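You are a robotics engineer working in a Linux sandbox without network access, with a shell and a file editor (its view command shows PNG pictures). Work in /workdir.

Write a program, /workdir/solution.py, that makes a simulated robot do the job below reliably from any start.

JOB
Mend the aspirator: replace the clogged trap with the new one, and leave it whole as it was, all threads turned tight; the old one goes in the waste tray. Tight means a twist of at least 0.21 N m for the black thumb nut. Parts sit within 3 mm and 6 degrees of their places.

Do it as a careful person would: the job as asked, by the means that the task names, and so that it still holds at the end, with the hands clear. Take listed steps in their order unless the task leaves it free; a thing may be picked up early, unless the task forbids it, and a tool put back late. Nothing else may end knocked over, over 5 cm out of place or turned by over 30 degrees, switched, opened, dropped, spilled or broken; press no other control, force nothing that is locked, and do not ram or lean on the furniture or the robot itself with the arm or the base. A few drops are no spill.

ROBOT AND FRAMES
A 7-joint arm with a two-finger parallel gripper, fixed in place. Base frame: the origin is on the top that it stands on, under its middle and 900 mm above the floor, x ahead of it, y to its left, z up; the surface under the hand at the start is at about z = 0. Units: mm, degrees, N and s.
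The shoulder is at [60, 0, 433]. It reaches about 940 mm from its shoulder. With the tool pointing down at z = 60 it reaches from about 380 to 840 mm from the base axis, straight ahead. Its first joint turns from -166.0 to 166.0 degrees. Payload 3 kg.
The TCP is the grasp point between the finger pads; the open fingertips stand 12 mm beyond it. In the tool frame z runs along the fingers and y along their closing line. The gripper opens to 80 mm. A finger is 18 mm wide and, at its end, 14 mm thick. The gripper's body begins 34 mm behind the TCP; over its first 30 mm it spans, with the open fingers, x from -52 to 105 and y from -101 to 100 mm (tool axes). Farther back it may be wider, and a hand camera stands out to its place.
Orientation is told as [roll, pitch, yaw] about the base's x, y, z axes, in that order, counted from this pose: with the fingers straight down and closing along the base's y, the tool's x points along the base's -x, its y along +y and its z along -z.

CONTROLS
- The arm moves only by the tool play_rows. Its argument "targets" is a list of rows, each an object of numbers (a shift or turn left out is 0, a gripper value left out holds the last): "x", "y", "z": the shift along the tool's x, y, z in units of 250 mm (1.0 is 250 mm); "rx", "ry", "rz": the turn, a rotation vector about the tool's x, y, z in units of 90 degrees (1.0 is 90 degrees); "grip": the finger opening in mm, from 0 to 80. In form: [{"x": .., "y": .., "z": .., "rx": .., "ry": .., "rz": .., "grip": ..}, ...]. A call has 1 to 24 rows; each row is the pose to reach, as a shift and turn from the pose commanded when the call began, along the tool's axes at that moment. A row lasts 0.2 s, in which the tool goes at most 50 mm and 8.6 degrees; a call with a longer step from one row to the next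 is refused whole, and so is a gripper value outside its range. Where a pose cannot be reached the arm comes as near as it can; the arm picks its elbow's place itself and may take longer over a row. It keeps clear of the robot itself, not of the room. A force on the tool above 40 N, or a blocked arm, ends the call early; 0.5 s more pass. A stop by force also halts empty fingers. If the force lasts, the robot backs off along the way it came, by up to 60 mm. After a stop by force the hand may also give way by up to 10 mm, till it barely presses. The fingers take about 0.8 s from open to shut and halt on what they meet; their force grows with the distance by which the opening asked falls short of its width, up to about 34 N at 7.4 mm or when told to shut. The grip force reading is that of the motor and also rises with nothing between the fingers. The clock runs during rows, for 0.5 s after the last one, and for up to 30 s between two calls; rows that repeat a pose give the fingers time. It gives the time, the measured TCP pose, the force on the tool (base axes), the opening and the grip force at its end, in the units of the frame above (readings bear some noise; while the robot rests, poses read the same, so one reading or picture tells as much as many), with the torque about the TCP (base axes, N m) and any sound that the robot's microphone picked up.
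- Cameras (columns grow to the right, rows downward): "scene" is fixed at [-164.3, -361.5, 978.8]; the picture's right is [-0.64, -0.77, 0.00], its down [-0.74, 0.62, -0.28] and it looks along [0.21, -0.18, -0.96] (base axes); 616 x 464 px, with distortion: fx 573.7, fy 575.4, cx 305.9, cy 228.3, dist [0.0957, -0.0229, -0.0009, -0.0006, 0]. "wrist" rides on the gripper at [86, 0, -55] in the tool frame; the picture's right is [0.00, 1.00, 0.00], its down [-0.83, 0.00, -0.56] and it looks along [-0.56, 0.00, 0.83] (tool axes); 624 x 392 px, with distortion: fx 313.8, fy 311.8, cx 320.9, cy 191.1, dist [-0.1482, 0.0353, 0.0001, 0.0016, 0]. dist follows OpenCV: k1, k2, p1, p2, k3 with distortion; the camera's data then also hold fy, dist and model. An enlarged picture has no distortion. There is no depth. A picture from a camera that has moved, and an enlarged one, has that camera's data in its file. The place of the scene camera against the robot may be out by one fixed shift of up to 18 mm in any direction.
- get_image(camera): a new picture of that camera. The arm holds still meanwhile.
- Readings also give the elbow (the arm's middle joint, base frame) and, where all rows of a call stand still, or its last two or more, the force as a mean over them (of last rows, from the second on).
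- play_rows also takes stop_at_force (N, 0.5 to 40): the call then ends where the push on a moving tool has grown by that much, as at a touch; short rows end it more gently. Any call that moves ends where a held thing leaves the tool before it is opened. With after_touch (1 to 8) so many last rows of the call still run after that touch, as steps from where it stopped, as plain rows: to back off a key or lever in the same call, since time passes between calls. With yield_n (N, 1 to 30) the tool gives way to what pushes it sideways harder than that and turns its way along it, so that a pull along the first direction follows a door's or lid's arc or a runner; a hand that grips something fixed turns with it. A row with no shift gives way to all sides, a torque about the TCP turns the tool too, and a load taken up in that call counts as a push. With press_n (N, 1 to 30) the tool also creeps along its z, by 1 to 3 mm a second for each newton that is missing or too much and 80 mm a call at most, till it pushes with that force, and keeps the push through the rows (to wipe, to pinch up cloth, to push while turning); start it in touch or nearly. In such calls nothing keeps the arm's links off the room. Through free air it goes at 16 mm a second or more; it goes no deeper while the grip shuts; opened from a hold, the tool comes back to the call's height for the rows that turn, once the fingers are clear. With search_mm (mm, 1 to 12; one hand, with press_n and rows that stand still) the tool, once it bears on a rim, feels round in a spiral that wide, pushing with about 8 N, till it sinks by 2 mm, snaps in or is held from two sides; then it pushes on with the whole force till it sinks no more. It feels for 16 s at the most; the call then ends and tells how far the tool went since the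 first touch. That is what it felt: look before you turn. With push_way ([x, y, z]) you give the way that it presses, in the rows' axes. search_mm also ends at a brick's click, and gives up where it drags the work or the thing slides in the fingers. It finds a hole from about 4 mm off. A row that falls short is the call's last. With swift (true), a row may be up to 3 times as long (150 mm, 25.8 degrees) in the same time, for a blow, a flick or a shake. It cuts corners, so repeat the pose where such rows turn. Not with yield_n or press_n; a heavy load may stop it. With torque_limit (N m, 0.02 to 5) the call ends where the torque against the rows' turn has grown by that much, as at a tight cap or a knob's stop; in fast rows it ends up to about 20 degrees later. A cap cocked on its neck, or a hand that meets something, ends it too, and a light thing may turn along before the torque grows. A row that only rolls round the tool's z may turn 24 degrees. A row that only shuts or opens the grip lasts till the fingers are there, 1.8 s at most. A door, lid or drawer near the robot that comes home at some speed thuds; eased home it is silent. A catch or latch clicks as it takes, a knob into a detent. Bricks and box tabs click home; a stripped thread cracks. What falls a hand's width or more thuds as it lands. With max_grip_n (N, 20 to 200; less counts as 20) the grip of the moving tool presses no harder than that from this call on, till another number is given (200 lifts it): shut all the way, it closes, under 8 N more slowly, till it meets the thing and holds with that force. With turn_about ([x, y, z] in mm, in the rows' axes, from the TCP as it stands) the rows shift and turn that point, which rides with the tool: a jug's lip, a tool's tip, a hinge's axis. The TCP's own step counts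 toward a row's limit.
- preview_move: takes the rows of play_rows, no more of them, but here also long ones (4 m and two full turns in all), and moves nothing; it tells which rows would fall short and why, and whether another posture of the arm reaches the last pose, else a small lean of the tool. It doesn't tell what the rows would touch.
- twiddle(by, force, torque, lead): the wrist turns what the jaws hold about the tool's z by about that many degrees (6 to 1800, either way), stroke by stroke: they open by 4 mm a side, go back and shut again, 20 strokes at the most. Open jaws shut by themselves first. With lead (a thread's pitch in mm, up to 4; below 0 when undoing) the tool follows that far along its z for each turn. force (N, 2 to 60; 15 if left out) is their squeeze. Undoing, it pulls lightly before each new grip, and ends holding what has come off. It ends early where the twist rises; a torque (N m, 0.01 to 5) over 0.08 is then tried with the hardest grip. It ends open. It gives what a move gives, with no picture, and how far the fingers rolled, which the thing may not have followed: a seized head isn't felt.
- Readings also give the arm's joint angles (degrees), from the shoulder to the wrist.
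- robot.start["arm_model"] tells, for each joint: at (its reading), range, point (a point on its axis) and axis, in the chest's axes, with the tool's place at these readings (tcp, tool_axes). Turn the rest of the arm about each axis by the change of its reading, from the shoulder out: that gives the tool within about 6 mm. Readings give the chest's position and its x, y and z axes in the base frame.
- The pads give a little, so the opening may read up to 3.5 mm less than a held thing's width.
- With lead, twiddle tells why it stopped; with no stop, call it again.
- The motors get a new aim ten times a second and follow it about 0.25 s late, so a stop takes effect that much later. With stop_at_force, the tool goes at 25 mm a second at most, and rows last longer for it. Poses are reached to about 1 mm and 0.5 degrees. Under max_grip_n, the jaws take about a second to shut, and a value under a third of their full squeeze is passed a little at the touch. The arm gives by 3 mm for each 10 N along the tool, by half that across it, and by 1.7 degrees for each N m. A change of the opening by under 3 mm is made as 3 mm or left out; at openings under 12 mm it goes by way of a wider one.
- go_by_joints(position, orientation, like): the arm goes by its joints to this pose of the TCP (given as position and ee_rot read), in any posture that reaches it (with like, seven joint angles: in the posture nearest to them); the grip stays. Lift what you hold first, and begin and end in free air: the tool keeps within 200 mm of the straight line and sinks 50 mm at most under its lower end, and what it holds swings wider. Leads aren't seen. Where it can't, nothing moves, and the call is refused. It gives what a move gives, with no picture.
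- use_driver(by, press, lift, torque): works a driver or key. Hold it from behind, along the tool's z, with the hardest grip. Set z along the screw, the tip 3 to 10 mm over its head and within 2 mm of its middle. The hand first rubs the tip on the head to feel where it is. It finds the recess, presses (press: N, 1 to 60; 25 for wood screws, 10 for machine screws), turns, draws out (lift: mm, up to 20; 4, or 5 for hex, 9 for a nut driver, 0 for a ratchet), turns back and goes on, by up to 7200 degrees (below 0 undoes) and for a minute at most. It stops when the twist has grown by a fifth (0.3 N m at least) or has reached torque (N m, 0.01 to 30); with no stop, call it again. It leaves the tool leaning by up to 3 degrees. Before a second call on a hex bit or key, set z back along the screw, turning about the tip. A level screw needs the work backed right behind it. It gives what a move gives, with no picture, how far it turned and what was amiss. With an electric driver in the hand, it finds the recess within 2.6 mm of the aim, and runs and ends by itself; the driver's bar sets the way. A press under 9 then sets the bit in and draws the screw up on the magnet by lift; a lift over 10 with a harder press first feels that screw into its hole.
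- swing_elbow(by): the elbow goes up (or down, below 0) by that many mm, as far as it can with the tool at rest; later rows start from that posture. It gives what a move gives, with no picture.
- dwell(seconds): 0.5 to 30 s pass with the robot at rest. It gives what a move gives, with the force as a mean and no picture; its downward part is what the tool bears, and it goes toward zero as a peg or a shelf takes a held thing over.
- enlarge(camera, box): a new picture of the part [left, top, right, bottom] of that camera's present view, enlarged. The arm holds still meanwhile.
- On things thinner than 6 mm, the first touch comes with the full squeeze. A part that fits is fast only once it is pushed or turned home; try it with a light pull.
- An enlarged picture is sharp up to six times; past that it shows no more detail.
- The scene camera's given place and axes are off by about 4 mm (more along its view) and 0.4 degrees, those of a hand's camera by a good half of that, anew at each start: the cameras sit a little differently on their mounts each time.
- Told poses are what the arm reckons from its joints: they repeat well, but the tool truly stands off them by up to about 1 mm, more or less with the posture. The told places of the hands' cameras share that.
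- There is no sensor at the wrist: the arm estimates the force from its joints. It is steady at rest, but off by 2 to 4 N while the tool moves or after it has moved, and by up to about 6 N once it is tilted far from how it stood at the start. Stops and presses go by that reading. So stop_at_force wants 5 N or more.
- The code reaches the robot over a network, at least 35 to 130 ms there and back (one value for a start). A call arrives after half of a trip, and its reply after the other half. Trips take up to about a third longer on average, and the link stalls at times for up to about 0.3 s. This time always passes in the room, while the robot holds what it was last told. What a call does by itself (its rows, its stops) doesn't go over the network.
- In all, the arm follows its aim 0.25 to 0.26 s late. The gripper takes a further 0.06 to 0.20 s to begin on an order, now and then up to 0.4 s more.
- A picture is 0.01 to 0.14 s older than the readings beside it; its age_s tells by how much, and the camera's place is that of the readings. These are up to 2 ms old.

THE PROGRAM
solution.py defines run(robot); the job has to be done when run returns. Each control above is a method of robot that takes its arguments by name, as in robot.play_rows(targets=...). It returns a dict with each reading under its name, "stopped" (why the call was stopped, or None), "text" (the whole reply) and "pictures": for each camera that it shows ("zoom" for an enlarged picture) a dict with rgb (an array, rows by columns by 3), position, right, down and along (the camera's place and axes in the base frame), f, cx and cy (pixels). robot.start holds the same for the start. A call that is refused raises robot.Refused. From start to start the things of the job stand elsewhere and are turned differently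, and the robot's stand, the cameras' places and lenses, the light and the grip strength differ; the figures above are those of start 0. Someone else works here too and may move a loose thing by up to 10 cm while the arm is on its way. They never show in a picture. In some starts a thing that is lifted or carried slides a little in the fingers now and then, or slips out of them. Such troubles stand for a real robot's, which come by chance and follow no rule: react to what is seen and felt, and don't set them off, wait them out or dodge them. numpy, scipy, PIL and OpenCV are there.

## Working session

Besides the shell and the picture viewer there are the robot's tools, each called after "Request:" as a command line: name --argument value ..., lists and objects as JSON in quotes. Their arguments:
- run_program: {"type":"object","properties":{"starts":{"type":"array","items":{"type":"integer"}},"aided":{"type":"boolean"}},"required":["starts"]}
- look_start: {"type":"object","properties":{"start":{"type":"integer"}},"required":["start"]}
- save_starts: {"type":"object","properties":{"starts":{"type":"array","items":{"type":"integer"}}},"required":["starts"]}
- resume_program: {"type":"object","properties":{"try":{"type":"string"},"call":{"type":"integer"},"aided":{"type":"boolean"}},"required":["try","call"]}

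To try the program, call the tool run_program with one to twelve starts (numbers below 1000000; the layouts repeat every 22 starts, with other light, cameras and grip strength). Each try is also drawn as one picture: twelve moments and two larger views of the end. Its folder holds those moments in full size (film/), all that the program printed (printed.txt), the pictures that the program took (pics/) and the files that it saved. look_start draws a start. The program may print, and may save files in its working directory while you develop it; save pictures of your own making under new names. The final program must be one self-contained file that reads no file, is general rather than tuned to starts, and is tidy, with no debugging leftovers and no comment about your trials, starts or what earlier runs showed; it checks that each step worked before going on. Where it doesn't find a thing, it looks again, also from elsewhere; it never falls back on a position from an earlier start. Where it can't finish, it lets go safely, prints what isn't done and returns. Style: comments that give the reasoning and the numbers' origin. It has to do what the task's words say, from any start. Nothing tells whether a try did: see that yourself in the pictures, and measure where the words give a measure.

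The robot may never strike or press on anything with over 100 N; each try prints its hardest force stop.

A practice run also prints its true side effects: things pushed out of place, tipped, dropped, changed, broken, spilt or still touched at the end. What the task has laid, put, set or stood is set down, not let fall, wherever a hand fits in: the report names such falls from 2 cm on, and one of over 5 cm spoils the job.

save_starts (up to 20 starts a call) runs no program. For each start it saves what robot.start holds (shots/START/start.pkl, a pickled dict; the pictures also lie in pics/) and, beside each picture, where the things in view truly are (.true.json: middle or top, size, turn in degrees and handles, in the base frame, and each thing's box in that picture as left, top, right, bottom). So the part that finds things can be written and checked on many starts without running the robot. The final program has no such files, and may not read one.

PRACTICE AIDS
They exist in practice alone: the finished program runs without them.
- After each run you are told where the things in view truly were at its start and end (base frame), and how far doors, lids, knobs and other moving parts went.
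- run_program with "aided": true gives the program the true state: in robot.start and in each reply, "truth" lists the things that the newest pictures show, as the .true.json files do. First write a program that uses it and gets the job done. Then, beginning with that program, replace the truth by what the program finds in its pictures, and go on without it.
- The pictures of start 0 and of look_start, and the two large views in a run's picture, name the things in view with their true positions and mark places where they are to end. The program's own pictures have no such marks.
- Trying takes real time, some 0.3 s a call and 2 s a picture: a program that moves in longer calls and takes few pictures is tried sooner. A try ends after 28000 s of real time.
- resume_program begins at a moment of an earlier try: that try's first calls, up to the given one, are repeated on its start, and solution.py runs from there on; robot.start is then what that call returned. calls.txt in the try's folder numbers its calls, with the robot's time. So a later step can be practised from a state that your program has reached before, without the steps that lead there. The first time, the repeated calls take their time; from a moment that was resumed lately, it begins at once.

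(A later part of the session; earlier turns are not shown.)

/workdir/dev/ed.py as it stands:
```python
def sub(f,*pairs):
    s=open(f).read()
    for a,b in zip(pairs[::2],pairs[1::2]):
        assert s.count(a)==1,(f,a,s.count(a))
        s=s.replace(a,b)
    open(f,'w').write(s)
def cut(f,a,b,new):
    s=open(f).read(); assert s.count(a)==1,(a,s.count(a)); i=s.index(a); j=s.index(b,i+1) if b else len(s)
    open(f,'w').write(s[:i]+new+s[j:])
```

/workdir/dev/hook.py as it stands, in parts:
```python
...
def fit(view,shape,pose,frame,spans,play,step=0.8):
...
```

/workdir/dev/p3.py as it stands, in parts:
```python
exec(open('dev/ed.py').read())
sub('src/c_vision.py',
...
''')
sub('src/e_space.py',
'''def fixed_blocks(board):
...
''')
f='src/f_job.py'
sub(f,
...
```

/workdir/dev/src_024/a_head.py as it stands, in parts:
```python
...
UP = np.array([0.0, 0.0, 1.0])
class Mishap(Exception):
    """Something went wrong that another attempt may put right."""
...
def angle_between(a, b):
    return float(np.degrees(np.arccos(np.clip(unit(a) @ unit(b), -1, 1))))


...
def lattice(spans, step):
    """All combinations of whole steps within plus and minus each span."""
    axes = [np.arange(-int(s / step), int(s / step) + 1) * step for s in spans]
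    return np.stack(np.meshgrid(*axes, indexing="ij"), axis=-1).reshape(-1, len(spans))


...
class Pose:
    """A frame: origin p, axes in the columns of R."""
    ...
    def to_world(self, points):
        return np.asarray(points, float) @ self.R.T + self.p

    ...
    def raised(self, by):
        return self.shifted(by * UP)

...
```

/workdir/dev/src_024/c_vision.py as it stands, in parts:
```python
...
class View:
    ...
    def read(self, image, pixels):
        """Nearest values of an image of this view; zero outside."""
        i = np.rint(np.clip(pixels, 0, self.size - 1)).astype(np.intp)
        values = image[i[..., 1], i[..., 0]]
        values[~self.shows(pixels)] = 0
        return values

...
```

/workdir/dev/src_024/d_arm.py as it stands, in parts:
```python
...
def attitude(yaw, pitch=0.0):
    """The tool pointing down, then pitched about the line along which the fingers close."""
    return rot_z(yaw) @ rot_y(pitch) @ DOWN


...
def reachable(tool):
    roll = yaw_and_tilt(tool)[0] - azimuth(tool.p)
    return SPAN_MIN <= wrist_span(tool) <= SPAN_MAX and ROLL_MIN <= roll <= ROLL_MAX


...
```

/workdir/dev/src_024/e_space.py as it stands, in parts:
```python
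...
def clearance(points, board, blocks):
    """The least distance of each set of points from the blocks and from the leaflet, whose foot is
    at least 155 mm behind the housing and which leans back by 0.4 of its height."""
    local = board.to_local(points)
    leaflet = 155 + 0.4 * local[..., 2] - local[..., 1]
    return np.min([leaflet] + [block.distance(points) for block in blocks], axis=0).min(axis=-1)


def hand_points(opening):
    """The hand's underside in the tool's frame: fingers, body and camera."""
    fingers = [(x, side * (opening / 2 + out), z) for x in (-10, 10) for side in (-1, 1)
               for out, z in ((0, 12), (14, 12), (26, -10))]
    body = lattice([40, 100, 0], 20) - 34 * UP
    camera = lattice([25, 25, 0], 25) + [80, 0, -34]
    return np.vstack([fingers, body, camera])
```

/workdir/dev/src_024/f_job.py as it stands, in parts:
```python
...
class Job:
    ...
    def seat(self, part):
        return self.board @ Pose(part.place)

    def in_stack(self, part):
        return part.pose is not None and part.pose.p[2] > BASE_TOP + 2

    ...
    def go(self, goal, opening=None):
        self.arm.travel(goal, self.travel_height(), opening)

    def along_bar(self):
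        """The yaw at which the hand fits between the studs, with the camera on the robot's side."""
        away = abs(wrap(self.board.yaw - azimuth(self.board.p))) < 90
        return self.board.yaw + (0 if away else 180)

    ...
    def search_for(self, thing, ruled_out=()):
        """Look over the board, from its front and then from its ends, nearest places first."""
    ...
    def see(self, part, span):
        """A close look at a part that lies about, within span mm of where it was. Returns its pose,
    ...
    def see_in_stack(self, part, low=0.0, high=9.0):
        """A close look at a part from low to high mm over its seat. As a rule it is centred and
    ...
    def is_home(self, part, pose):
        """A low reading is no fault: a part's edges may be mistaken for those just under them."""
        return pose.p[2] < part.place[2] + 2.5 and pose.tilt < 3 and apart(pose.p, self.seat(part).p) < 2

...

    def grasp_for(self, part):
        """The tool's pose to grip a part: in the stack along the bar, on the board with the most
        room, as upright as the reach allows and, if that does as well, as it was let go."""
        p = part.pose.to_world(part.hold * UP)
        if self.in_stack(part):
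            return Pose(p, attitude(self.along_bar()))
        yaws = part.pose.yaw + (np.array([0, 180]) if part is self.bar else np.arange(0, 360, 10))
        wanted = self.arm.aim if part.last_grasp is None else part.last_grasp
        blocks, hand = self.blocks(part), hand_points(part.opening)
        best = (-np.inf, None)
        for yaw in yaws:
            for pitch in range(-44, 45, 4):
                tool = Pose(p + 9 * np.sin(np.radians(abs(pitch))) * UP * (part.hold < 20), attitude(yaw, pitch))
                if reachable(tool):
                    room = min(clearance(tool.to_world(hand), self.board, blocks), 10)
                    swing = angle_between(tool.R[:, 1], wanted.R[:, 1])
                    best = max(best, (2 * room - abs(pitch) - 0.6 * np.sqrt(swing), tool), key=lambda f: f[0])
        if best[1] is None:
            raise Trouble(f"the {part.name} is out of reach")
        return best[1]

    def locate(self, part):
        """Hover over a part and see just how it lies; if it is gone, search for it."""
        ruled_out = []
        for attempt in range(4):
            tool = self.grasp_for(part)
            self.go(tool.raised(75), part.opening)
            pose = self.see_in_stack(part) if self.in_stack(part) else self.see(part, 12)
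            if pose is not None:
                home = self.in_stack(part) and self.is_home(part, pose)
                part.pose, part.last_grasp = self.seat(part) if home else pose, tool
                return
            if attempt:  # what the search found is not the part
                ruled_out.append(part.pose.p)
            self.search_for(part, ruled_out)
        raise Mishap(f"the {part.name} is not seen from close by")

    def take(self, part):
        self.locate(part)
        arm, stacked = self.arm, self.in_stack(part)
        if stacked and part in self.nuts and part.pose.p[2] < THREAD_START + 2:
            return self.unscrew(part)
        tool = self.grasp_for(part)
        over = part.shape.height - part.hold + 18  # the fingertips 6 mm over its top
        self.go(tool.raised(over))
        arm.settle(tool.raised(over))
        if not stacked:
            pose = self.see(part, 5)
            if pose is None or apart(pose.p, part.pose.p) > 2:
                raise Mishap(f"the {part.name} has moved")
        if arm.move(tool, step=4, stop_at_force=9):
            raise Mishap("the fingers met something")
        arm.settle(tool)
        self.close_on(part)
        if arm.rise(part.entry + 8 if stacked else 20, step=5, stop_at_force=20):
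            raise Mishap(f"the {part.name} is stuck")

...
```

```bash
cd /workdir && for s in 38 2 15; do echo "== $s"; awk '/DROP/{n=NR} {a[NR]=$0} END{for(i=n;i<=n+26;i++)print a[i]}' runs/024_start$s/trace.txt | cut -c1-190; done
```

```text
== 38
DROP thumb nut {'([54.0, 0.0, 149.0], 0)', '([70.0, -33.0, 62.0], 180)'}
156.4 park/go/travel/move [129.6, -20.5, 193.3] [-0.1, 0.0, 86.2] F [0.1, 0.4, 0.4] T 0.0 w 0.0 q [36, 118] -129  the held thing left the tool 
157.6 back_off/grip [129.6, -20.5, 193.3] [-0.1, 0.0, 86.2] F [0.1, 0.5, 0.4] T -0.02 w 10.1 q [36, 118] -129   
158.3 back_off/rise/move [129.6, -20.5, 193.3] [-0.1, 0.0, 86.2] F [0.2, 0.4, 0.3] T 0.0 w 10.1 q [36, 118] -129   
159.8 take/locate/go/travel/raise_elbow [129.9, -19.9, 194.2] [-0.1, 0.0, 86.1] F [1.4, 0.3, 1.1] T 0.04 w 10.1 q [18, 120] -111   
164.0 take/locate/go/travel/move [129.3, -20.8, 190.6] [0.3, -0.1, -51.4] F [-0.8, 0.3, 0.8] T 0.06 w 46.0 q [-8, 120] -84   
165.2 take/locate/go/travel/move [129.5, -20.8, 190.7] [0.2, 0.0, -74.0] F [0.6, 0.6, 0.2] T 0.11 w 46.0 q [-13, 120] -79   
169.5 take/locate/go/travel/move [129.0, -20.7, 97.8] [0.2, 0.1, -73.8] F [0.9, -0.3, 1.5] T 0.22 w 46.0 q [-8, 116] -83   
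  fit 26 take/locate/see NUT q 0.07 board [118.15, -16.39, 8.03] d [-11.77, 4.33, 0.03] tilt 0.0 hand [8.56, 7.53, 89.81]
170.8 take/locate/search_for/go/travel/rise/move [129.1, -20.5, 190.9] [0.2, 0.0, -73.8] F [0.3, 1.5, 2.0] T 0.14 w 46.0 q [-12, 120] -80   
173.2 take/locate/search_for/go/travel/move [169.6, -20.0, 269.5] [0.1, -0.1, -3.7] F [0.2, 1.2, 0.8] T 0.03 w 80.0 q [-2, 111] -91   
  fit 27 take/locate/search_for/scan NUT q 0.76 board [70.1, -33.54, 50.0] d [0.1, -1.54, 0.0] tilt 0.0 hand [13.38, 99.18, 219.65]
  fit 27 take/locate/search_for/scan NUT q 0.77 board [70.07, -33.52, 50.0] d [4.07, -1.52, 0.0] tilt 0.0 hand [13.35, 99.21, 219.65]
  fit 27 take/locate/search_for/scan NUT q 0.26 board [343.88, 83.5, 0.0] d [-0.53, 1.75, 0.0] tilt 0.0 hand [-102.01, -175.35, 269.37]
176.6 take/locate/go/travel/move [69.8, -33.1, 190.4] [-0.4, -0.1, 76.1] F [-0.5, -1.4, 1.7] T 0.16 w 46.0 q [11, 132] -106   
178.6 take/locate/go/travel/move [69.5, -32.8, 168.8] [-0.5, -0.2, 76.0] F [1.2, 0.4, 2.9] T 0.11 w 46.2 q [10, 132] -105  stopped in row 2: the force on the tool changed by as much as was a
179.6 back_off/grip [69.5, -33.0, 169.0] [-0.1, -0.1, 76.0] F [0.8, 0.4, 1.5] T 0.03 w 56.1 q [9, 132] -105   
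180.6 back_off/rise/move [69.3, -33.0, 190.6] [-0.1, -0.1, 75.9] F [0.2, -0.4, 1.6] T 0.05 w 56.1 q [10, 132] -105   
181.8 take/locate/go/travel/grip [69.6, -33.0, 190.6] [-0.1, -0.1, 76.0] F [0.2, -0.3, 1.6] T 0.04 w 46.2 q [10, 132] -105   
183.7 take/locate/go/travel/move [69.4, -33.4, 168.9] [-0.4, -0.1, 76.2] F [0.9, -0.3, 0.9] T 0.26 w 46.2 q [10, 132] -105  stopped in row 2: the force on the tool changed by as much as was 
184.7 back_off/grip [69.4, -33.6, 168.9] [-0.3, -0.1, 76.2] F [0.1, -0.2, 0.8] T 0.21 w 56.1 q [10, 132] -105   
185.6 back_off/rise/move [69.2, -33.5, 191.0] [-0.3, -0.1, 76.2] F [0.5, 1.1, 0.4] T -0.05 w 56.3 q [10, 133] -106   
186.8 take/locate/go/travel/grip [69.3, -33.5, 190.9] [-0.3, -0.1, 76.2] F [0.6, 1.3, 0.3] T -0.03 w 46.2 q [10, 132] -106   
188.8 take/locate/go/travel/move [69.4, -33.2, 168.9] [-0.7, -0.2, 76.4] F [1.8, 2.5, 2.8] T 0.24 w 46.2 q [10, 132] -105  stopped in row 2: the force on the tool changed by as much as was a
189.8 back_off/grip [70.0, -34.1, 169.2] [0.0, -0.1, 76.4] F [0.4, 1.4, 1.8] T 0.02 w 56.1 q [9, 132] -105   
190.7 back_off/rise/move [69.4, -33.1, 191.1] [0.0, 0.0, 76.3] F [2.0, 0.6, 0.8] T 0.09 w 56.3 q [10, 132] -105   
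191.9 take/locate/go/travel/grip [69.6, -33.0, 191.0] [0.1, 0.0, 75.8] F [2.0, -0.5, 0.9] T 0.07 w 46.2 q [10, 132] -105   
== 2
DROP thumb nut {'([-41.0, -31.0, 62.0], 180)', '([150.0, -80.0, 16.0], 0)'}
306.9 park/go/travel/move [-93.2, -24.5, 193.8] [0.2, 0.0, -150.0] F [1.4, -1.7, 0.0] T 0.02 w 0.0 q [31, 119] 5  the held thing left the tool 
308.2 back_off/grip [-93.2, -24.5, 193.8] [0.2, 0.0, -150.0] F [1.4, -1.7, 0.0] T 0.01 w 9.9 q [31, 119] 5   
309.0 back_off/rise/move [-93.2, -24.5, 193.8] [0.2, 0.0, -150.0] F [1.4, -1.6, 0.0] T 0.02 w 9.9 q [31, 119] 5   
310.4 take/locate/go/travel/grip [-93.2, -24.5, 193.9] [0.2, 0.0, -150.0] F [1.4, -1.6, 0.0] T 0.02 w 46.1 q [31, 119] 5   
314.9 take/locate/go/travel/move [-93.2, -24.9, 98.6] [-0.1, 0.1, -139.3] F [1.8, -1.8, 0.6] T 0.2 w 46.1 q [24, 114] 11   
  fit 43 take/locate/see NUT q 0.15 board [-81.45, -34.19, 7.97] d [11.88, -9.93, -0.03] tilt 0.0 hand [-11.88, -9.19, 90.63]
316.3 take/locate/search_for/go/travel/rise/move [-92.8, -24.2, 191.6] [-0.1, 0.1, -139.4] F [2.2, -1.7, 3.3] T 0.01 w 46.1 q [33, 119] 4   
317.4 take/locate/search_for/go/travel/raise_elbow [-93.0, -23.9, 191.4] [-0.1, 0.1, -139.4] F [1.2, -1.2, 1.3] T 0.09 w 46.1 q [25, 119] 12   
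318.6 take/locate/search_for/go/travel/raise_elbow [-93.1, -24.0, 191.5] [-0.1, 0.1, -139.4] F [2.4, -2.0, 3.0] T -0.04 w 46.1 q [13, 120] 24   
322.8 take/locate/search_for/go/travel/move [-133.5, -21.8, 233.0] [0.3, -0.1, 77.3] F [0.7, -3.0, -0.2] T 0.0 w 80.0 q [-12, 110] 49   
326.6 take/locate/search_for/go/travel/move [-170.4, -19.8, 270.2] [0.1, 0.1, -49.6] F [0.9, -2.5, 0.5] T 0.0 w 80.0 q [-35, 100] 68   
327.6 take/locate/search_for/go/travel/raise_elbow [-170.3, -20.0, 270.2] [0.0, 0.1, -49.6] F [0.4, -2.2, 1.3] T 0.03 w 80.0 q [-30, 100] 64   
328.8 take/locate/search_for/go/travel/raise_elbow [-170.4, -19.9, 270.2] [0.1, 0.1, -49.6] F [1.3, 1.1, 1.3] T -0.04 w 80.0 q [-19, 101] 55   
329.6 take/locate/search_for/go/travel/move [-170.2, -20.1, 270.1] [0.0, 0.1, -49.6] F [1.3, 1.0, 1.3] T -0.06 w 80.0 q [-19, 101] 55   
  fit 44 take/locate/search_for/scan NUT q 0.71 board [-39.83, -29.61, 50.0] d [-0.83, -0.61, 0.0] tilt 0.0 hand [9.0, -130.39, 220.12]
  fit 44 take/locate/search_for/scan NUT q 0.24 board [74.85, 115.87, 8.0] d [1.85, 1.87, 0.0] tilt 0.0 hand [-136.69, -244.9, 261.86]
  fit 44 take/locate/search_for/scan NUT q 0.31 board [-399.06, 229.38, 0.0] d [-4.44, 0.95, 0.0] tilt 0.0 hand [-249.66, 229.15, 269.66]
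334.6 take/locate/go/travel/move [-39.5, -29.4, 191.6] [0.1, 0.1, 90.6] F [2.0, -1.4, 1.8] T -0.04 w 46.1 q [6, 131] 31   
337.5 take/locate/go/travel/move [-40.1, -29.8, 150.7] [0.0, 0.1, 90.4] F [0.7, 0.3, 3.9] T 0.2 w 46.1 q [3, 130] 34  stopped in row 3: the force on the tool changed by as much as was asked;
338.5 back_off/grip [-38.9, -29.8, 150.7] [-0.2, 0.2, 90.4] F [1.3, -1.2, 2.3] T 0.07 w 56.0 q [3, 130] 34   
339.8 back_off/rise/move [-39.5, -30.2, 190.7] [-0.2, 0.2, 90.4] F [1.2, -2.7, 3.6] T -0.05 w 56.0 q [4, 131] 33   
341.2 take/locate/go/travel/grip [-39.6, -29.5, 190.8] [0.1, -0.2, 90.4] F [1.4, -1.9, 2.7] T -0.04 w 46.1 q [4, 131] 32   
344.0 take/locate/go/travel/move [-40.3, -29.1, 150.5] [-0.4, -0.2, 90.2] F [2.8, -2.0, 5.5] T 0.1 w 46.1 q [3, 130] 33  stopped in row 3: the force on the tool changed by as much as was ask
345.0 back_off/grip [-39.4, -30.3, 150.6] [0.0, 0.1, 90.7] F [1.7, -1.8, 0.5] T 0.19 w 56.0 q [4, 130] 33   
346.3 back_off/rise/move [-39.6, -30.3, 191.1] [0.0, 0.1, 90.7] F [1.6, -3.2, -0.3] T 0.02 w 56.0 q [5, 131] 32   
347.5 take/locate/go/travel/grip [-39.5, -29.9, 190.7] [0.0, 0.1, 90.7] F [0.4, -3.0, 1.1] T 0.1 w 46.1 q [5, 131] 32   
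== 15
DROP thumb nut {'([37.0, -5.0, 149.0], 0)', '([131.0, -11.0, 16.0], 0)'}
268.1 park/go/travel/move [-19.5, -24.1, 194.4] [0.1, 0.2, 100.4] F [1.5, -0.5, 0.9] T -0.08 w 0.0 q [11, 140] -91  the held thing left the tool 
269.4 back_off/grip [-19.5, -24.1, 194.4] [0.1, 0.1, 100.4] F [1.3, -0.4, 1.1] T -0.08 w 9.9 q [11, 140] -91   
270.2 back_off/rise/move [-19.5, -24.1, 194.4] [0.1, 0.1, 100.4] F [1.3, -0.5, 1.0] T -0.09 w 9.9 q [11, 140] -91   
273.8 take/locate/go/travel/move [-19.3, -24.6, 190.4] [0.1, -0.1, -6.9] F [0.3, 0.3, 2.9] T 0.01 w 46.1 q [-6, 140] -71   
276.5 take/locate/go/travel/move [-19.0, -24.6, 151.7] [0.2, -0.2, -6.6] F [0.2, -1.1, 5.5] T -0.04 w 46.1 q [-5, 139] -72  stopped in row 3: the force on the tool changed by as much as was 
277.6 back_off/grip [-16.0, -25.9, 152.2] [-0.3, -0.2, -6.7] F [-3.2, -11.1, 1.5] T 0.06 w 54.7 q [-5, 139] -71   
278.6 back_off/rise/move [-19.1, -24.4, 190.6] [0.1, -0.1, -6.6] F [1.0, 0.4, 1.7] T -0.16 w 56.0 q [-6, 140] -70   
279.9 take/locate/go/travel/grip [-19.0, -24.4, 190.5] [0.2, -0.1, -6.6] F [1.0, 0.5, 1.6] T -0.16 w 46.1 q [-6, 140] -70   
282.6 take/locate/go/travel/move [-19.4, -24.9, 151.6] [0.4, -0.2, -6.5] F [0.3, -0.9, 3.3] T 0.13 w 45.9 q [-5, 139] -72  stopped in row 3: the force on the tool changed by as much as was a
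283.6 back_off/grip [-16.5, -25.9, 152.2] [0.1, -0.3, -6.7] F [-1.3, -8.1, 1.8] T 0.07 w 54.9 q [-5, 138] -72   
284.6 back_off/rise/move [-20.0, -24.4, 190.6] [0.2, -0.1, -6.6] F [0.5, -2.2, 0.5] T -0.03 w 55.9 q [-7, 140] -70   
285.8 take/locate/go/travel/grip [-19.8, -24.7, 190.6] [0.3, -0.1, -6.7] F [0.8, -2.2, 1.3] T -0.08 w 45.9 q [-7, 140] -70   
288.4 take/locate/go/travel/move [-18.9, -24.2, 152.0] [0.4, -0.2, -6.6] F [0.7, 0.4, 4.8] T 0.02 w 46.1 q [-5, 139] -71  stopped in row 3: the force on the tool changed by as much as was as
289.5 back_off/grip [-15.5, -25.6, 152.4] [0.0, -0.2, -6.7] F [-2.6, -7.3, 2.0] T 0.05 w 55.0 q [-5, 138] -71   
290.5 back_off/rise/move [-19.1, -24.7, 190.1] [0.3, -0.1, -6.6] F [-0.1, 0.6, 0.2] T -0.17 w 56.0 q [-7, 140] -70   
291.7 take/locate/go/travel/grip [-19.1, -24.8, 190.0] [0.4, -0.2, -6.6] F [-0.1, 0.4, 0.4] T -0.18 w 46.1 q [-7, 140] -70   
294.4 take/locate/go/travel/move [-19.3, -24.1, 151.6] [0.7, -0.3, -6.5] F [-0.2, -1.1, 3.8] T -0.01 w 46.1 q [-5, 139] -71  stopped in row 3: the force on the tool changed by as much as was
295.4 back_off/grip [-16.0, -25.6, 152.0] [-0.1, -0.3, -6.6] F [-1.5, -8.1, 2.7] T -0.09 w 55.0 q [-5, 139] -71   
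296.4 back_off/rise/move [-19.3, -24.1, 190.0] [0.2, -0.2, -6.4] F [1.7, -1.4, 0.8] T -0.07 w 56.0 q [-7, 140] -70   
297.7 take/locate/go/travel/grip [-19.0, -24.4, 190.3] [0.2, -0.3, -6.5] F [1.3, -1.3, 0.9] T -0.02 w 46.1 q [-7, 140] -70   
300.4 take/locate/go/travel/move [-18.7, -24.0, 151.8] [0.4, -0.3, -6.5] F [1.5, 0.0, 3.8] T -0.03 w 46.1 q [-5, 139] -71  stopped in row 3: the force on the tool changed by as much as was a
301.4 back_off/grip [-16.2, -25.5, 152.4] [-0.1, -0.4, -6.6] F [-2.0, -7.2, 1.3] T -0.13 w 55.2 q [-5, 139] -71   
302.4 back_off/rise/move [-19.7, -24.0, 189.8] [0.3, -0.3, -6.4] F [1.8, -1.0, 1.1] T -0.03 w 56.0 q [-7, 140] -70   
303.6 take/locate/go/travel/grip [-19.5, -24.2, 189.8] [0.3, -0.3, -6.5] F [1.9, -1.0, 1.3] T -0.03 w 46.1 q [-7, 140] -70   
306.3 take/locate/go/travel/move [-18.5, -24.0, 151.8] [0.4, -0.4, -6.5] F [1.0, -1.9, 4.0] T -0.01 w 46.1 q [-5, 139] -71  stopped in row 3: the force on the tool changed by as much as was 
307.3 back_off/grip [-17.5, -26.0, 152.4] [0.1, -0.4, -6.5] F [-2.9, -7.1, 3.2] T 0.06 w 55.2 q [-5, 139] -71   
```

```bash
cd /workdir && cat > dev/e7.py <<'E'
exec(open('dev/ed.py').read())
sub('src/e_space.py','body = lattice([40, 100, 0], 20) - 34 * UP','body = lattice([50, 100, 0], 12.5) - 34 * UP')
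cut('src/f_job.py','    def grasp_for(self, part):','    def take(self, part):','''    def grasp_for(self, part):
        """The tool's pose to grip a part: in the stack along the bar, elsewhere with the most room,
        as upright as the reach allows and, if that does as well, as it was let go. None if the hand
        does not fit."""
        p = part.pose.to_world(part.hold * UP)
        if self.in_stack(part):
            return Pose(p, attitude(self.along_bar()))
        yaws = part.pose.yaw + (np.array([0, 180]) if part is self.bar else np.arange(0, 360, 10))
        wanted = self.arm.aim if part.last_grasp is None else part.last_grasp
        blocks, hand = self.blocks(part), hand_points(part.opening)
        best = (-np.inf, None)
        for yaw in yaws:
            for pitch in range(-44, 45, 4):
                tool = Pose(p + 9 * np.sin(np.radians(abs(pitch))) * UP * (part.hold < 20), attitude(yaw, pitch))
                room = min(clearance(tool.to_world(hand), self.board, blocks), 10)
                if room > -3 and reachable(tool):  # the hand's outline is drawn about that much too large
                    swing = angle_between(tool.R[:, 1], wanted.R[:, 1])
                    merit = 2 * room + 10 * min(room, 0) - abs(pitch) - 0.6 * np.sqrt(swing)
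                    best = max(best, (merit, tool), key=lambda f: f[0])
        return best[1]

    def locate(self, part):
        """Hover over a part and see just how it lies; if it is gone, search for it. Returns the grasp."""
        ruled_out = []
        for attempt in range(4):
            tool = self.grasp_for(part)
            if tool is not None:
                self.go(tool.raised(75), part.opening)
                pose = self.see_in_stack(part) if self.in_stack(part) else self.see(part, 12)
                if pose is not None:
                    home = self.in_stack(part) and self.is_home(part, pose)
                    part.pose, part.last_grasp = self.seat(part) if home else pose, tool
                    return self.grasp_for(part)
            if attempt:  # what the search found is not the part, or not to be had
                ruled_out.append(part.pose.p)
            self.search_for(part, ruled_out)
        raise Mishap(f"the {part.name} is not seen from close by")

''')
sub('src/f_job.py','''        self.locate(part)
        arm, stacked = self.arm, self.in_stack(part)
''','''        tool = self.locate(part)
        if tool is None:
            raise Mishap(f"there is no room for the hand at the {part.name}")
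        arm, stacked = self.arm, self.in_stack(part)
''','''        tool = self.grasp_for(part)
        over = part''','''        over = part''')
E
python3 dev/e7.py && dev/build.sh dev/hook.py
```

```text
1477 solution.py
```

Request:
run_program --starts '[67,68,69,70,71,72,73,74,75,76,77,78]'

```text
start 67: the program ran to its end; ended at 1026 s after 655 calls; force stops 0; side effects: none; picture: runs/025_start67/film.png
truly, at the start (base frame, mm): new trap middle [691.0, 254.0, 40.0], turned 174.0 degrees; blue baffle middle [488.0, 255.0, 107.0], turned -144.0 degrees; clear dome middle [488.0, 255.0, 117.0], turned -144.0 degrees; clamp bar middle [488.0, 255.0, 136.0], turned -144.0 degrees; black thumb nut middle [531.0, 287.0, 149.0], turned -144.0 degrees; black thumb nut middle [444.0, 224.0, 149.0], turned -144.0 degrees; suction waste top [334.0, 83.0, 12.0], turned -144.0 degrees; leaflet middle [618.0, -15.0, 133.0], turned -152.0 degrees; folded scrub top middle [247.0, -229.0, 29.0], turned -143.0 degrees; folded scrub top middle [254.0, -231.0, 9.0], turned -146.0 degrees; waste tray middle [334.0, 83.0, 22.0], turned -144.0 degrees
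truly, at the end (base frame, mm): blue baffle middle [488.0, 255.0, 107.0], turned -144.0 degrees; clear dome middle [488.0, 255.0, 117.0], turned -144.0 degrees; clamp bar middle [488.0, 255.0, 136.0], turned -144.0 degrees; black thumb nut middle [531.0, 287.0, 149.0], turned 34.0 degrees; black thumb nut middle [444.0, 223.0, 149.0], turned -47.0 degrees; clogged trap middle [366.0, 66.0, 44.0], turned -168.0 degrees; suction waste top [334.0, 83.0, 12.0], turned -144.0 degrees; waste tray middle [334.0, 83.0, 22.0], turned -144.0 degrees; leaflet middle [618.0, -15.0, 133.0], turned -152.0 degrees; aspirator middle [492.0, 249.0, 81.0], turned -144.0 degrees; aspirator board middle [487.0, 255.0, 4.0], turned -144.0 degrees; folded scrub top middle [247.0, -229.0, 29.0], turned -143.0 degrees; folded scrub top middle [254.0, -231.0, 9.0], turned -146.0 degrees
sim 1025.8 real 2112 cpu 53

start 68: the program ran to its end; ended at 987 s after 644 calls; force stops 0; side effects: none; picture: runs/025_start68/film.png
truly, at the start (base frame, mm): new trap middle [668.0, 316.0, 40.0], turned 45.0 degrees; blue baffle middle [464.0, 278.0, 107.0], turned -140.0 degrees; clear dome middle [464.0, 278.0, 117.0], turned -140.0 degrees; clamp bar middle [465.0, 278.0, 136.0], turned -140.0 degrees; black thumb nut middle [506.0, 313.0, 149.0], turned -140.0 degrees; black thumb nut middle [423.0, 243.0, 149.0], turned -140.0 degrees; suction waste top [325.0, 95.0, 12.0], turned -140.0 degrees; leaflet middle [629.0, -13.0, 133.0], turned -139.0 degrees; folded scrub top middle [263.0, -223.0, 29.0], turned -138.0 degrees; folded scrub top middle [270.0, -224.0, 9.0], turned -141.0 degrees
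truly, at the end (base frame, mm): blue baffle middle [465.0, 279.0, 107.0], turned -129.0 degrees; clear dome middle [465.0, 279.0, 117.0], turned -140.0 degrees; clamp bar middle [465.0, 278.0, 136.0], turned -140.0 degrees; black thumb nut middle [505.0, 313.0, 149.0], turned 29.0 degrees; black thumb nut middle [423.0, 243.0, 149.0], turned 150.0 degrees; clogged trap middle [358.0, 81.0, 44.0], turned -160.0 degrees; suction waste top [325.0, 95.0, 12.0], turned -140.0 degrees; waste tray middle [325.0, 95.0, 22.0], turned -140.0 degrees; aspirator middle [469.0, 273.0, 81.0], turned -140.0 degrees; leaflet middle [629.0, -13.0, 133.0], turned -139.0 degrees; aspirator board middle [465.0, 279.0, 4.0], turned -140.0 degrees; folded scrub top middle [263.0, -223.0, 29.0], turned -138.0 degrees; folded scrub top middle [270.0, -224.0, 9.0], turned -141.0 degrees
sim 987.2 real 2056 cpu 50

start 69: the program ran to its end; ended at 1180 s after 783 calls; force stops 0; side effects: none; picture: runs/025_start69/film.png
truly, at the start (base frame, mm): new trap middle [556.0, 544.0, 40.0], turned 143.0 degrees; blue baffle middle [355.0, 376.0, 107.0], turned -124.0 degrees; clear dome middle [355.0, 376.0, 117.0], turned -124.0 degrees; clamp bar middle [355.0, 376.0, 136.0], turned -124.0 degrees; black thumb nut middle [385.0, 421.0, 149.0], turned -124.0 degrees; black thumb nut middle [325.0, 331.0, 149.0], turned -124.0 degrees; suction waste top [270.0, 162.0, 12.0], turned -124.0 degrees; aspirator middle [361.0, 372.0, 81.0], turned -124.0 degrees
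truly, at the end (base frame, mm): blue baffle middle [350.0, 369.0, 107.0], turned -122.0 degrees; clear dome middle [350.0, 370.0, 117.0], turned -124.0 degrees; clamp bar middle [351.0, 370.0, 136.0], turned -124.0 degrees; black thumb nut middle [380.0, 415.0, 149.0], turned 47.0 degrees; black thumb nut middle [320.0, 325.0, 149.0], turned -4.0 degrees; clogged trap middle [306.0, 157.0, 44.0], turned -148.0 degrees; suction waste top [270.0, 162.0, 12.0], turned -124.0 degrees; waste tray middle [270.0, 162.0, 22.0], turned -124.0 degrees; aspirator middle [356.0, 366.0, 81.0], turned -124.0 degrees; leaflet middle [596.0, 222.0, 133.0], turned -116.0 degrees; aspirator board middle [355.0, 376.0, 4.0], turned -124.0 degrees; folded scrub top middle [296.0, -161.0, 29.0], turned -123.0 degrees; folded scrub top middle [303.0, -161.0, 9.0], turned -125.0 degrees
Trying again to fit the dome: the dome has moved
Trying again to screw on the thumb nut: the thumb nut stops 4 mm over its seat
sim 1180.2 real 2440 cpu 56

start 70: the program ran to its end; ended at 1002 s after 631 calls; force stops 0; side effects: none; picture: runs/025_start70/film.png
truly, at the start (base frame, mm): new trap middle [552.0, 104.0, 40.0], turned 171.0 degrees; blue baffle middle [435.0, 182.0, 107.0], turned -148.0 degrees; clear dome middle [435.0, 182.0, 117.0], turned -148.0 degrees; clamp bar middle [435.0, 182.0, 136.0], turned -148.0 degrees; black thumb nut middle [481.0, 211.0, 149.0], turned -148.0 degrees; black thumb nut middle [390.0, 153.0, 149.0], turned -148.0 degrees; suction waste top [272.0, 20.0, 12.0], turned -148.0 degrees; leaflet middle [627.0, -58.0, 133.0], turned -149.0 degrees
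truly, at the end (base frame, mm): blue baffle middle [436.0, 182.0, 107.0], turned -148.0 degrees; clear dome middle [436.0, 182.0, 117.0], turned -148.0 degrees; clamp bar middle [436.0, 182.0, 136.0], turned -148.0 degrees; black thumb nut middle [481.0, 211.0, 149.0], turned -21.0 degrees; black thumb nut middle [390.0, 154.0, 149.0], turned -26.0 degrees; clogged trap middle [305.0, -1.0, 44.0], turned -179.0 degrees; suction waste top [272.0, 20.0, 12.0], turned -148.0 degrees; waste tray middle [272.0, 20.0, 22.0], turned -148.0 degrees; aspirator middle [439.0, 176.0, 81.0], turned -148.0 degrees; aspirator board middle [435.0, 183.0, 4.0], turned -148.0 degrees; leaflet middle [627.0, -58.0, 133.0], turned -149.0 degrees; folded scrub top middle [167.0, -286.0, 29.0], turned -146.0 degrees; folded scrub top middle [173.0, -289.0, 9.0], turned -149.0 degrees
sim 1001.5 real 2098 cpu 49

start 71: the program ran to its end; ended at 1018 s after 647 calls; force stops 0; side effects: none; picture: runs/025_start71/film.png
truly, at the start (base frame, mm): new trap middle [276.0, 714.0, 40.0], turned -54.0 degrees; blue baffle middle [157.0, 507.0, 107.0], turned -98.0 degrees; clear dome middle [157.0, 507.0, 117.0], turned -98.0 degrees; clamp bar middle [157.0, 507.0, 136.0], turned -98.0 degrees; black thumb nut middle [165.0, 560.0, 149.0], turned -98.0 degrees; black thumb nut middle [150.0, 453.0, 149.0], turned -98.0 degrees; suction waste top [176.0, 277.0, 12.0], turned -98.0 degrees; aspirator middle [165.0, 506.0, 81.0], turned -98.0 degrees; aspirator board middle [157.0, 507.0, 4.0], turned -98.0 degrees; waste tray middle [176.0, 277.0, 22.0], turned -98.0 degrees
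truly, at the end (base frame, mm): blue baffle middle [157.0, 507.0, 107.0], turned -98.0 degrees; clear dome middle [157.0, 507.0, 117.0], turned -98.0 degrees; clamp bar middle [157.0, 507.0, 136.0], turned -98.0 degrees; black thumb nut middle [164.0, 560.0, 149.0], turned 88.0 degrees; black thumb nut middle [150.0, 453.0, 149.0], turned -172.0 degrees; clogged trap middle [209.0, 287.0, 44.0], turned -118.0 degrees; suction waste top [176.0, 277.0, 12.0], turned -98.0 degrees; waste tray middle [176.0, 277.0, 22.0], turned -98.0 degrees; aspirator middle [164.0, 505.0, 81.0], turned -98.0 degrees; leaflet middle [468.0, 404.0, 133.0], turned -91.0 degrees; aspirator board middle [157.0, 507.0, 4.0], turned -98.0 degrees; folded scrub top middle [341.0, -1.0, 29.0], turned -97.0 degrees; folded scrub top middle [348.0, 2.0, 9.0], turned -99.0 degrees
sim 1018.1 real 2090 cpu 51

start 72: the program ran to its end; ended at 1019 s after 623 calls; force stops 0; side effects: none; picture: runs/025_start72/film.png
truly, at the start (base frame, mm): new trap middle [261.0, -333.0, 40.0], turned -102.0 degrees; blue baffle middle [160.0, -492.0, 107.0], turned -80.0 degrees; clear dome middle [160.0, -492.0, 117.0], turned -80.0 degrees; clamp bar middle [161.0, -492.0, 136.0], turned -80.0 degrees; black thumb nut middle [151.0, -439.0, 149.0], turned -80.0 degrees; black thumb nut middle [170.0, -545.0, 149.0], turned -80.0 degrees; suction waste top [250.0, -704.0, 12.0], turned -80.0 degrees; aspirator middle [168.0, -491.0, 81.0], turned -80.0 degrees; aspirator board middle [161.0, -492.0, 4.0], turned -80.0 degrees
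truly, at the end (base frame, mm): blue baffle middle [160.0, -492.0, 107.0], turned -69.0 degrees; clear dome middle [160.0, -493.0, 117.0], turned -80.0 degrees; clamp bar middle [160.0, -492.0, 136.0], turned -80.0 degrees; black thumb nut middle [151.0, -439.0, 149.0], turned 57.0 degrees; black thumb nut middle [170.0, -545.0, 149.0], turned 63.0 degrees; clogged trap middle [248.0, -706.0, 44.0], turned -75.0 degrees; suction waste top [250.0, -705.0, 12.0], turned -80.0 degrees; waste tray middle [250.0, -705.0, 22.0], turned -80.0 degrees; aspirator middle [168.0, -491.0, 81.0], turned -80.0 degrees; aspirator board middle [160.0, -492.0, 4.0], turned -80.0 degrees; leaflet middle [487.0, -458.0, 133.0], turned -72.0 degrees; folded scrub top middle [493.0, -918.0, 29.0], turned -79.0 degrees; folded scrub top middle [498.0, -913.0, 9.0], turned -81.0 degrees
Trying again to fit the clamp bar: the clamp bar has moved
sim 1019.3 real 2122 cpu 67

start 73: the program ran to its end; ended at 1101 s after 720 calls; force stops 0; side effects: none; picture: runs/025_start73/film.png
truly, at the start (base frame, mm): new trap middle [592.0, 440.0, 40.0], turned 174.0 degrees; blue baffle middle [390.0, 386.0, 107.0], turned -127.0 degrees; clear dome middle [390.0, 386.0, 117.0], turned -127.0 degrees; clamp bar middle [390.0, 386.0, 136.0], turned -127.0 degrees; black thumb nut middle [422.0, 429.0, 149.0], turned -127.0 degrees; black thumb nut middle [357.0, 343.0, 149.0], turned -127.0 degrees; suction waste top [294.0, 177.0, 12.0], turned -127.0 degrees; leaflet middle [643.0, 206.0, 133.0], turned -122.0 degrees; waste tray middle [294.0, 177.0, 22.0], turned -127.0 degrees
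truly, at the end (base frame, mm): blue baffle middle [391.0, 387.0, 107.0], turned -127.0 degrees; clear dome middle [391.0, 386.0, 117.0], turned -7.0 degrees; clamp bar middle [390.0, 386.0, 136.0], turned -127.0 degrees; black thumb nut middle [423.0, 429.0, 149.0], turned 97.0 degrees; black thumb nut middle [357.0, 343.0, 149.0], turned 86.0 degrees; clogged trap middle [329.0, 170.0, 44.0], turned -148.0 degrees; suction waste top [294.0, 177.0, 12.0], turned -127.0 degrees; waste tray middle [294.0, 177.0, 22.0], turned -127.0 degrees; aspirator middle [396.0, 382.0, 81.0], turned -127.0 degrees; aspirator board middle [390.0, 386.0, 4.0], turned -127.0 degrees; leaflet middle [643.0, 206.0, 133.0], turned -122.0 degrees; folded scrub top middle [301.0, -147.0, 29.0], turned -126.0 degrees; folded scrub top middle [308.0, -147.0, 9.0], turned -129.0 degrees
Trying again to fit the dome: the dome has moved
sim 1101.3 real 2272 cpu 53

start 74: the program ran to its end; ended at 1001 s after 653 calls; force stops 0; side effects: none; picture: runs/025_start74/film.png
truly, at the start (base frame, mm): new trap middle [682.0, 388.0, 40.0], turned -96.0 degrees; blue baffle middle [455.0, 300.0, 107.0], turned -137.0 degrees; clear dome middle [455.0, 300.0, 117.0], turned -137.0 degrees; clamp bar middle [455.0, 300.0, 136.0], turned -137.0 degrees; black thumb nut middle [495.0, 336.0, 149.0], turned -137.0 degrees; black thumb nut middle [415.0, 263.0, 149.0], turned -137.0 degrees; suction waste top [324.0, 110.0, 12.0], turned -137.0 degrees; aspirator middle [460.0, 294.0, 81.0], turned -137.0 degrees; aspirator board middle [455.0, 300.0, 4.0], turned -137.0 degrees; waste tray middle [324.0, 110.0, 22.0], turned -137.0 degrees
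truly, at the end (base frame, mm): blue baffle middle [456.0, 300.0, 107.0], turned -138.0 degrees; clear dome middle [456.0, 300.0, 117.0], turned -137.0 degrees; clamp bar middle [456.0, 300.0, 136.0], turned -137.0 degrees; black thumb nut middle [495.0, 336.0, 149.0], turned 61.0 degrees; black thumb nut middle [416.0, 263.0, 149.0], turned -15.0 degrees; clogged trap middle [357.0, 97.0, 44.0], turned -162.0 degrees; suction waste top [324.0, 110.0, 12.0], turned -137.0 degrees; waste tray middle [324.0, 110.0, 22.0], turned -137.0 degrees; aspirator middle [460.0, 294.0, 81.0], turned -137.0 degrees; leaflet middle [648.0, 30.0, 133.0], turned -118.0 degrees; aspirator board middle [455.0, 300.0, 4.0], turned -137.0 degrees; folded scrub top middle [274.0, -209.0, 29.0], turned -136.0 degrees; folded scrub top middle [281.0, -211.0, 9.0], turned -139.0 degrees
sim 1000.7 real 2083 cpu 51

start 75: the program ran to its end; ended at 1001 s after 658 calls; force stops 0; side effects: none; picture: runs/025_start75/film.png
truly, at the start (base frame, mm): new trap middle [722.0, 305.0, 40.0], turned 71.0 degrees; blue baffle middle [494.0, 242.0, 107.0], turned -146.0 degrees; clear dome middle [494.0, 242.0, 117.0], turned -146.0 degrees; clamp bar middle [494.0, 242.0, 136.0], turned -146.0 degrees; black thumb nut middle [539.0, 272.0, 149.0], turned -146.0 degrees; black thumb nut middle [449.0, 212.0, 149.0], turned -146.0 degrees; suction waste top [336.0, 75.0, 12.0], turned -146.0 degrees; aspirator middle [498.0, 236.0, 81.0], turned -146.0 degrees; aspirator board middle [494.0, 242.0, 4.0], turned -146.0 degrees; waste tray middle [336.0, 75.0, 22.0], turned -146.0 degrees
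truly, at the end (base frame, mm): blue baffle middle [495.0, 243.0, 107.0], turned -146.0 degrees; clear dome middle [495.0, 243.0, 117.0], turned -81.0 degrees; clamp bar middle [495.0, 242.0, 136.0], turned -146.0 degrees; black thumb nut middle [539.0, 273.0, 149.0], turned 27.0 degrees; black thumb nut middle [449.0, 212.0, 149.0], turned -5.0 degrees; clogged trap middle [366.0, 57.0, 44.0], turned -169.0 degrees; suction waste top [336.0, 75.0, 12.0], turned -146.0 degrees; waste tray middle [336.0, 75.0, 22.0], turned -146.0 degrees; aspirator middle [498.0, 236.0, 81.0], turned -146.0 degrees; leaflet middle [641.0, -9.0, 133.0], turned -145.0 degrees; aspirator board middle [494.0, 242.0, 4.0], turned -146.0 degrees; folded scrub top middle [239.0, -234.0, 29.0], turned -145.0 degrees; folded scrub top middle [246.0, -236.0, 9.0], turned -147.0 degrees
Trying again to fit the dome: the dome has moved
sim 1000.8 real 2005 cpu 53

start 76: the program ran to its end; ended at 983 s after 649 calls; force stops 0; side effects: none; picture: runs/025_start76/film.png
truly, at the start (base frame, mm): new trap middle [168.0, -306.0, 40.0], turned -172.0 degrees; blue baffle middle [114.0, -499.0, 107.0], turned -86.0 degrees; clear dome middle [114.0, -499.0, 117.0], turned -86.0 degrees; clamp bar middle [114.0, -499.0, 136.0], turned -86.0 degrees; black thumb nut middle [110.0, -445.0, 149.0], turned -86.0 degrees; black thumb nut middle [118.0, -553.0, 149.0], turned -86.0 degrees; suction waste top [179.0, -720.0, 12.0], turned -86.0 degrees; aspirator middle [122.0, -498.0, 81.0], turned -86.0 degrees; aspirator board middle [114.0, -499.0, 4.0], turned -86.0 degrees; waste tray middle [179.0, -720.0, 22.0], turned -86.0 degrees
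truly, at the end (base frame, mm): blue baffle middle [114.0, -499.0, 107.0], turned -76.0 degrees; clear dome middle [114.0, -499.0, 117.0], turned -86.0 degrees; clamp bar middle [114.0, -498.0, 136.0], turned -86.0 degrees; black thumb nut middle [110.0, -445.0, 149.0], turned 66.0 degrees; black thumb nut middle [118.0, -553.0, 149.0], turned 47.0 degrees; clogged trap middle [179.0, -720.0, 44.0], turned -80.0 degrees; suction waste top [179.0, -720.0, 12.0], turned -86.0 degrees; waste tray middle [179.0, -720.0, 22.0], turned -86.0 degrees; aspirator middle [121.0, -498.0, 81.0], turned -86.0 degrees; aspirator board middle [114.0, -499.0, 4.0], turned -86.0 degrees; leaflet middle [436.0, -491.0, 133.0], turned -92.0 degrees; folded scrub top middle [398.0, -959.0, 29.0], turned -85.0 degrees; folded scrub top middle [403.0, -954.0, 9.0], turned -87.0 degrees
sim 982.5 real 2010 cpu 50

start 77: the program ran to its end; ended at 1042 s after 659 calls; force stops 0; side effects: none; picture: runs/025_start77/film.png
truly, at the start (base frame, mm): new trap middle [260.0, -719.0, 40.0], turned -85.0 degrees; blue baffle middle [197.0, -470.0, 107.0], turned 122.0 degrees; clear dome middle [197.0, -470.0, 117.0], turned 122.0 degrees; clamp bar middle [197.0, -470.0, 136.0], turned 122.0 degrees; black thumb nut middle [226.0, -516.0, 149.0], turned 122.0 degrees; black thumb nut middle [168.0, -425.0, 149.0], turned 122.0 degrees; suction waste top [35.0, -307.0, 12.0], turned 122.0 degrees; leaflet middle [-28.0, -671.0, 133.0], turned 114.0 degrees; aspirator middle [191.0, -474.0, 81.0], turned 122.0 degrees; waste tray middle [35.0, -307.0, 22.0], turned 122.0 degrees; aspirator board middle [197.0, -470.0, 4.0], turned 122.0 degrees
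truly, at the end (base frame, mm): blue baffle middle [198.0, -471.0, 107.0], turned 122.0 degrees; clear dome middle [198.0, -471.0, 117.0], turned 122.0 degrees; clamp bar middle [197.0, -470.0, 136.0], turned 122.0 degrees; black thumb nut middle [226.0, -516.0, 149.0], turned -55.0 degrees; black thumb nut middle [168.0, -424.0, 149.0], turned 124.0 degrees; clogged trap middle [27.0, -325.0, 44.0], turned 85.0 degrees; suction waste top [35.0, -306.0, 12.0], turned 122.0 degrees; waste tray middle [35.0, -306.0, 22.0], turned 122.0 degrees; aspirator middle [191.0, -474.0, 81.0], turned 122.0 degrees; aspirator board middle [197.0, -470.0, 4.0], turned 122.0 degrees; leaflet middle [-28.0, -671.0, 133.0], turned 114.0 degrees; folded scrub top middle [-271.0, -200.0, 29.0], turned 123.0 degrees; folded scrub top middle [-273.0, -206.0, 9.0], turned 121.0 degrees
Trying again to fit the clamp bar: the clamp bar stops 10 mm over its seat
sim 1041.9 real 2096 cpu 50

start 78: the program ran to its end; ended at 1034 s after 639 calls; force stops 0; side effects: none; picture: runs/025_start78/film.png
truly, at the start (base frame, mm): new trap middle [716.0, 221.0, 40.0], turned -159.0 degrees; blue baffle middle [447.0, 190.0, 107.0], turned -148.0 degrees; clear dome middle [447.0, 190.0, 117.0], turned -148.0 degrees; clamp bar middle [447.0, 190.0, 136.0], turned -148.0 degrees; black thumb nut middle [493.0, 219.0, 149.0], turned -148.0 degrees; black thumb nut middle [401.0, 162.0, 149.0], turned -148.0 degrees; suction waste top [282.0, 29.0, 12.0], turned -148.0 degrees; aspirator middle [451.0, 184.0, 81.0], turned -148.0 degrees; aspirator board middle [447.0, 190.0, 4.0], turned -148.0 degrees
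truly, at the end (base frame, mm): blue baffle middle [447.0, 190.0, 107.0], turned -148.0 degrees; clear dome middle [447.0, 190.0, 117.0], turned -148.0 degrees; clamp bar middle [447.0, 191.0, 136.0], turned -148.0 degrees; black thumb nut middle [493.0, 219.0, 149.0], turned 30.0 degrees; black thumb nut middle [401.0, 162.0, 149.0], turned -15.0 degrees; clogged trap middle [313.0, 8.0, 44.0], turned -174.0 degrees; suction waste top [282.0, 29.0, 12.0], turned -148.0 degrees; waste tray middle [282.0, 29.0, 22.0], turned -148.0 degrees; leaflet middle [566.0, -78.0, 133.0], turned -137.0 degrees; aspirator middle [451.0, 184.0, 81.0], turned -148.0 degrees; aspirator board middle [447.0, 190.0, 4.0], turned -148.0 degrees; folded scrub top middle [174.0, -276.0, 29.0], turned -147.0 degrees; folded scrub top middle [181.0, -278.0, 9.0], turned -149.0 degrees
sim 1034.2 real 2051 cpu 51
```

```bash
cd /workdir && python3 dev/sumup.py 025 | cut -c1-200
```

```text
025_start67 tight 33:0.37/0.45 20:0.39/0.44 3:0.22/0.54
   fit (54, 'dispose/measure_hold', 'TRAP') q0.9 at [-0.0, 0.0, 98.0] d [-0.36, -0.22, 10.53] tilt 0.2
025_start68 tight 31:0.42/0.50 21:0.49/0.53 8:0.32/0.53
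025_start69 tight 29:0.37/0.40 21:0.54/0.59 7:0.21/0.51
   814.0 screw_on/lower_onto/enter/move [54.2, 0.0, 166.7] [0.0, -0.1, -132.4] F [-0.2, -0.6, 2.9] T -0
   818.3 screw_on/lower_onto/enter/move [53.9, -0.4, 166.6] [-0.1, -0.1, -132.4] F [-0.8, -2.0, 0.1] T 
   822.6 screw_on/lower_onto/enter/move [54.1, 0.3, 166.8] [-0.1, -0.2, -132.5] F [-0.5, -1.2, 1.1] T -
   830.5 screw_on/lower_onto/enter/move [53.3, -0.4, 170.8] [0.0, 0.2, -132.5] F [-0.8, -2.2, 1.1] T -0
   838.6 screw_on/lower_onto/enter/move [54.6, -0.2, 166.8] [0.0, -0.3, -132.6] F [1.3, -0.8, 1.5] T 0.
   847.4 screw_on/lower_onto/enter/move [54.1, 0.2, 166.6] [-0.1, 0.2, -132.5] F [-5.1, -2.3, 3.1] T -0
   856.0 screw_on/lower_onto/enter/move [53.3, -0.7, 170.9] [0.2, -0.1, -132.7] F [-1.2, -1.4, 3.7] T -
   860.0 screw_on/lower_onto/enter/move [54.7, -0.4, 166.7] [0.2, -0.1, -132.7] F [-0.3, -0.5, 2.3] T -
   866.7 screw_on/lower_onto/enter/settle [54.0, -0.0, 170.4] [0.2, -0.2, -132.6] F [-6.8, -6.8, 0.2] T -0.15 w 27.0 q [13, 150] 35  
   867.4 screw_on/lower_onto/enter/settle/move [54.0, 0.2, 170.4] [-0.2, -0.4, -132.5] F [-9.2, -8.2, 1.4] T -0.1 w 27.0 q [14, 150] 
   868.7 screw_on/lower_onto/enter/move [54.1, 0.2, 166.6] [-0.2, -0.3, -132.4] F [-2.2, -2.2, 0.4] T -
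   877.4 screw_on/lower_onto/enter/move [55.3, -2.3, 171.7] [0.2, -0.1, -132.7] F [-1.6, -1.2, 1.4] T -
025_start70 tight 29:0.32/0.39 28:0.45/0.59 6:0.14/0.42
025_start71 tight 32:0.45/0.59 26:0.52/0.60 2:0.49/0.55
025_start72 tight 26:0.37/0.42 20:0.38/0.65 4:0.21/0.44
   fit (55, 'dispose/over_tray/see', 'TRAY') q0.79 at [225.0, 49.0, 7.0] d [-0.68, 3.3, -1.46] tilt 0.0
   fit (74, 'take/see', 'BAR') q0.19 at [225.0, -97.0, 8.0] d [6.17, -6.28, 0.13] tilt 0.0
   fit (75, 'take/locate/see', 'BAR') q0.25 at [231.0, -104.0, 8.0] d [12.0, -12.74, 0.03] tilt 0.0
025_start73 tight 36:0.22/0.30 21:0.18/0.43 27:0.50/0.62 6:0.19/0.43
   fit (69, 'take/see', 'DOME') q0.07 at [-185.0, 32.0, 8.0] d [-1.5, -5.21, -0.02] tilt 0.0
   fit (70, 'take/locate/see', 'DOME') q0.07 at [-185.0, 33.0, 8.0] d [-2.62, -4.65, -0.01] tilt 0.0
025_start74 tight 36:0.53/0.56 23:0.54/0.59 6:0.42/0.60
025_start75 tight 18:0.29/0.44 20:0.53/0.65 11:0.42/0.73
   fit (69, 'take/see', 'DOME') q0.06 at [-226.0, -12.0, 8.0] d [2.92, 4.06, 0.02] tilt 0.0
   fit (70, 'take/locate/see', 'DOME') q0.06 at [-222.0, -9.0, 8.0] d [-0.19, 8.84, 0.01] tilt 0.0
025_start76 tight 28:0.46/0.53 25:0.60/0.68 6:0.25/0.43
025_start77 tight 10:0.41/0.67 17:0.33/0.43 2:0.37/0.38
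   624.6 fit_in/lower_onto/wiggle_down/enter/move [0.6, 0.0, 166.9] [0.1, -0.4, -57.7] F [-0.3, -0.4, -
   630.6 fit_in/lower_onto/wiggle_down/enter/move [0.9, 0.4, 166.6] [0.1, -0.5, -57.2] F [0.7, -0.1, -0
   636.5 fit_in/lower_onto/wiggle_down/enter/move [0.6, 0.2, 166.9] [-0.4, -0.6, -57.7] F [0.2, 0.6, 0.
   642.4 fit_in/lower_onto/wiggle_down/enter/move [0.7, -0.8, 166.6] [0.1, -0.5, -57.7] F [0.2, -1.1, -
   648.4 fit_in/lower_onto/wiggle_down/enter/move [0.8, 0.7, 166.8] [0.1, -0.4, -57.2] F [0.4, -0.8, 1.
   652.5 fit_in/lower_onto/wiggle_down/enter/move [-0.9, -0.2, 167.2] [0.1, -0.5, -57.2] F [1.5, -0.9, 
   682.2 fit_in/lower_onto/wiggle_down/enter/move [0.8, -0.0, 165.9] [0.0, -0.7, -57.3] F [-0.1, -1.0, 
   691.1 fit_in/lower_onto/wiggle_down/enter/move [0.9, 0.4, 166.1] [0.0, -0.6, -57.3] F [0.1, -0.3, -1
   695.2 fit_in/lower_onto/wiggle_down/enter/move [-0.5, 0.6, 167.0] [0.0, -0.7, -57.3] F [0.3, 0.1, 1.
025_start78 tight 12:0.49/0.55 12:0.47/0.48 5:0.35/0.43
```

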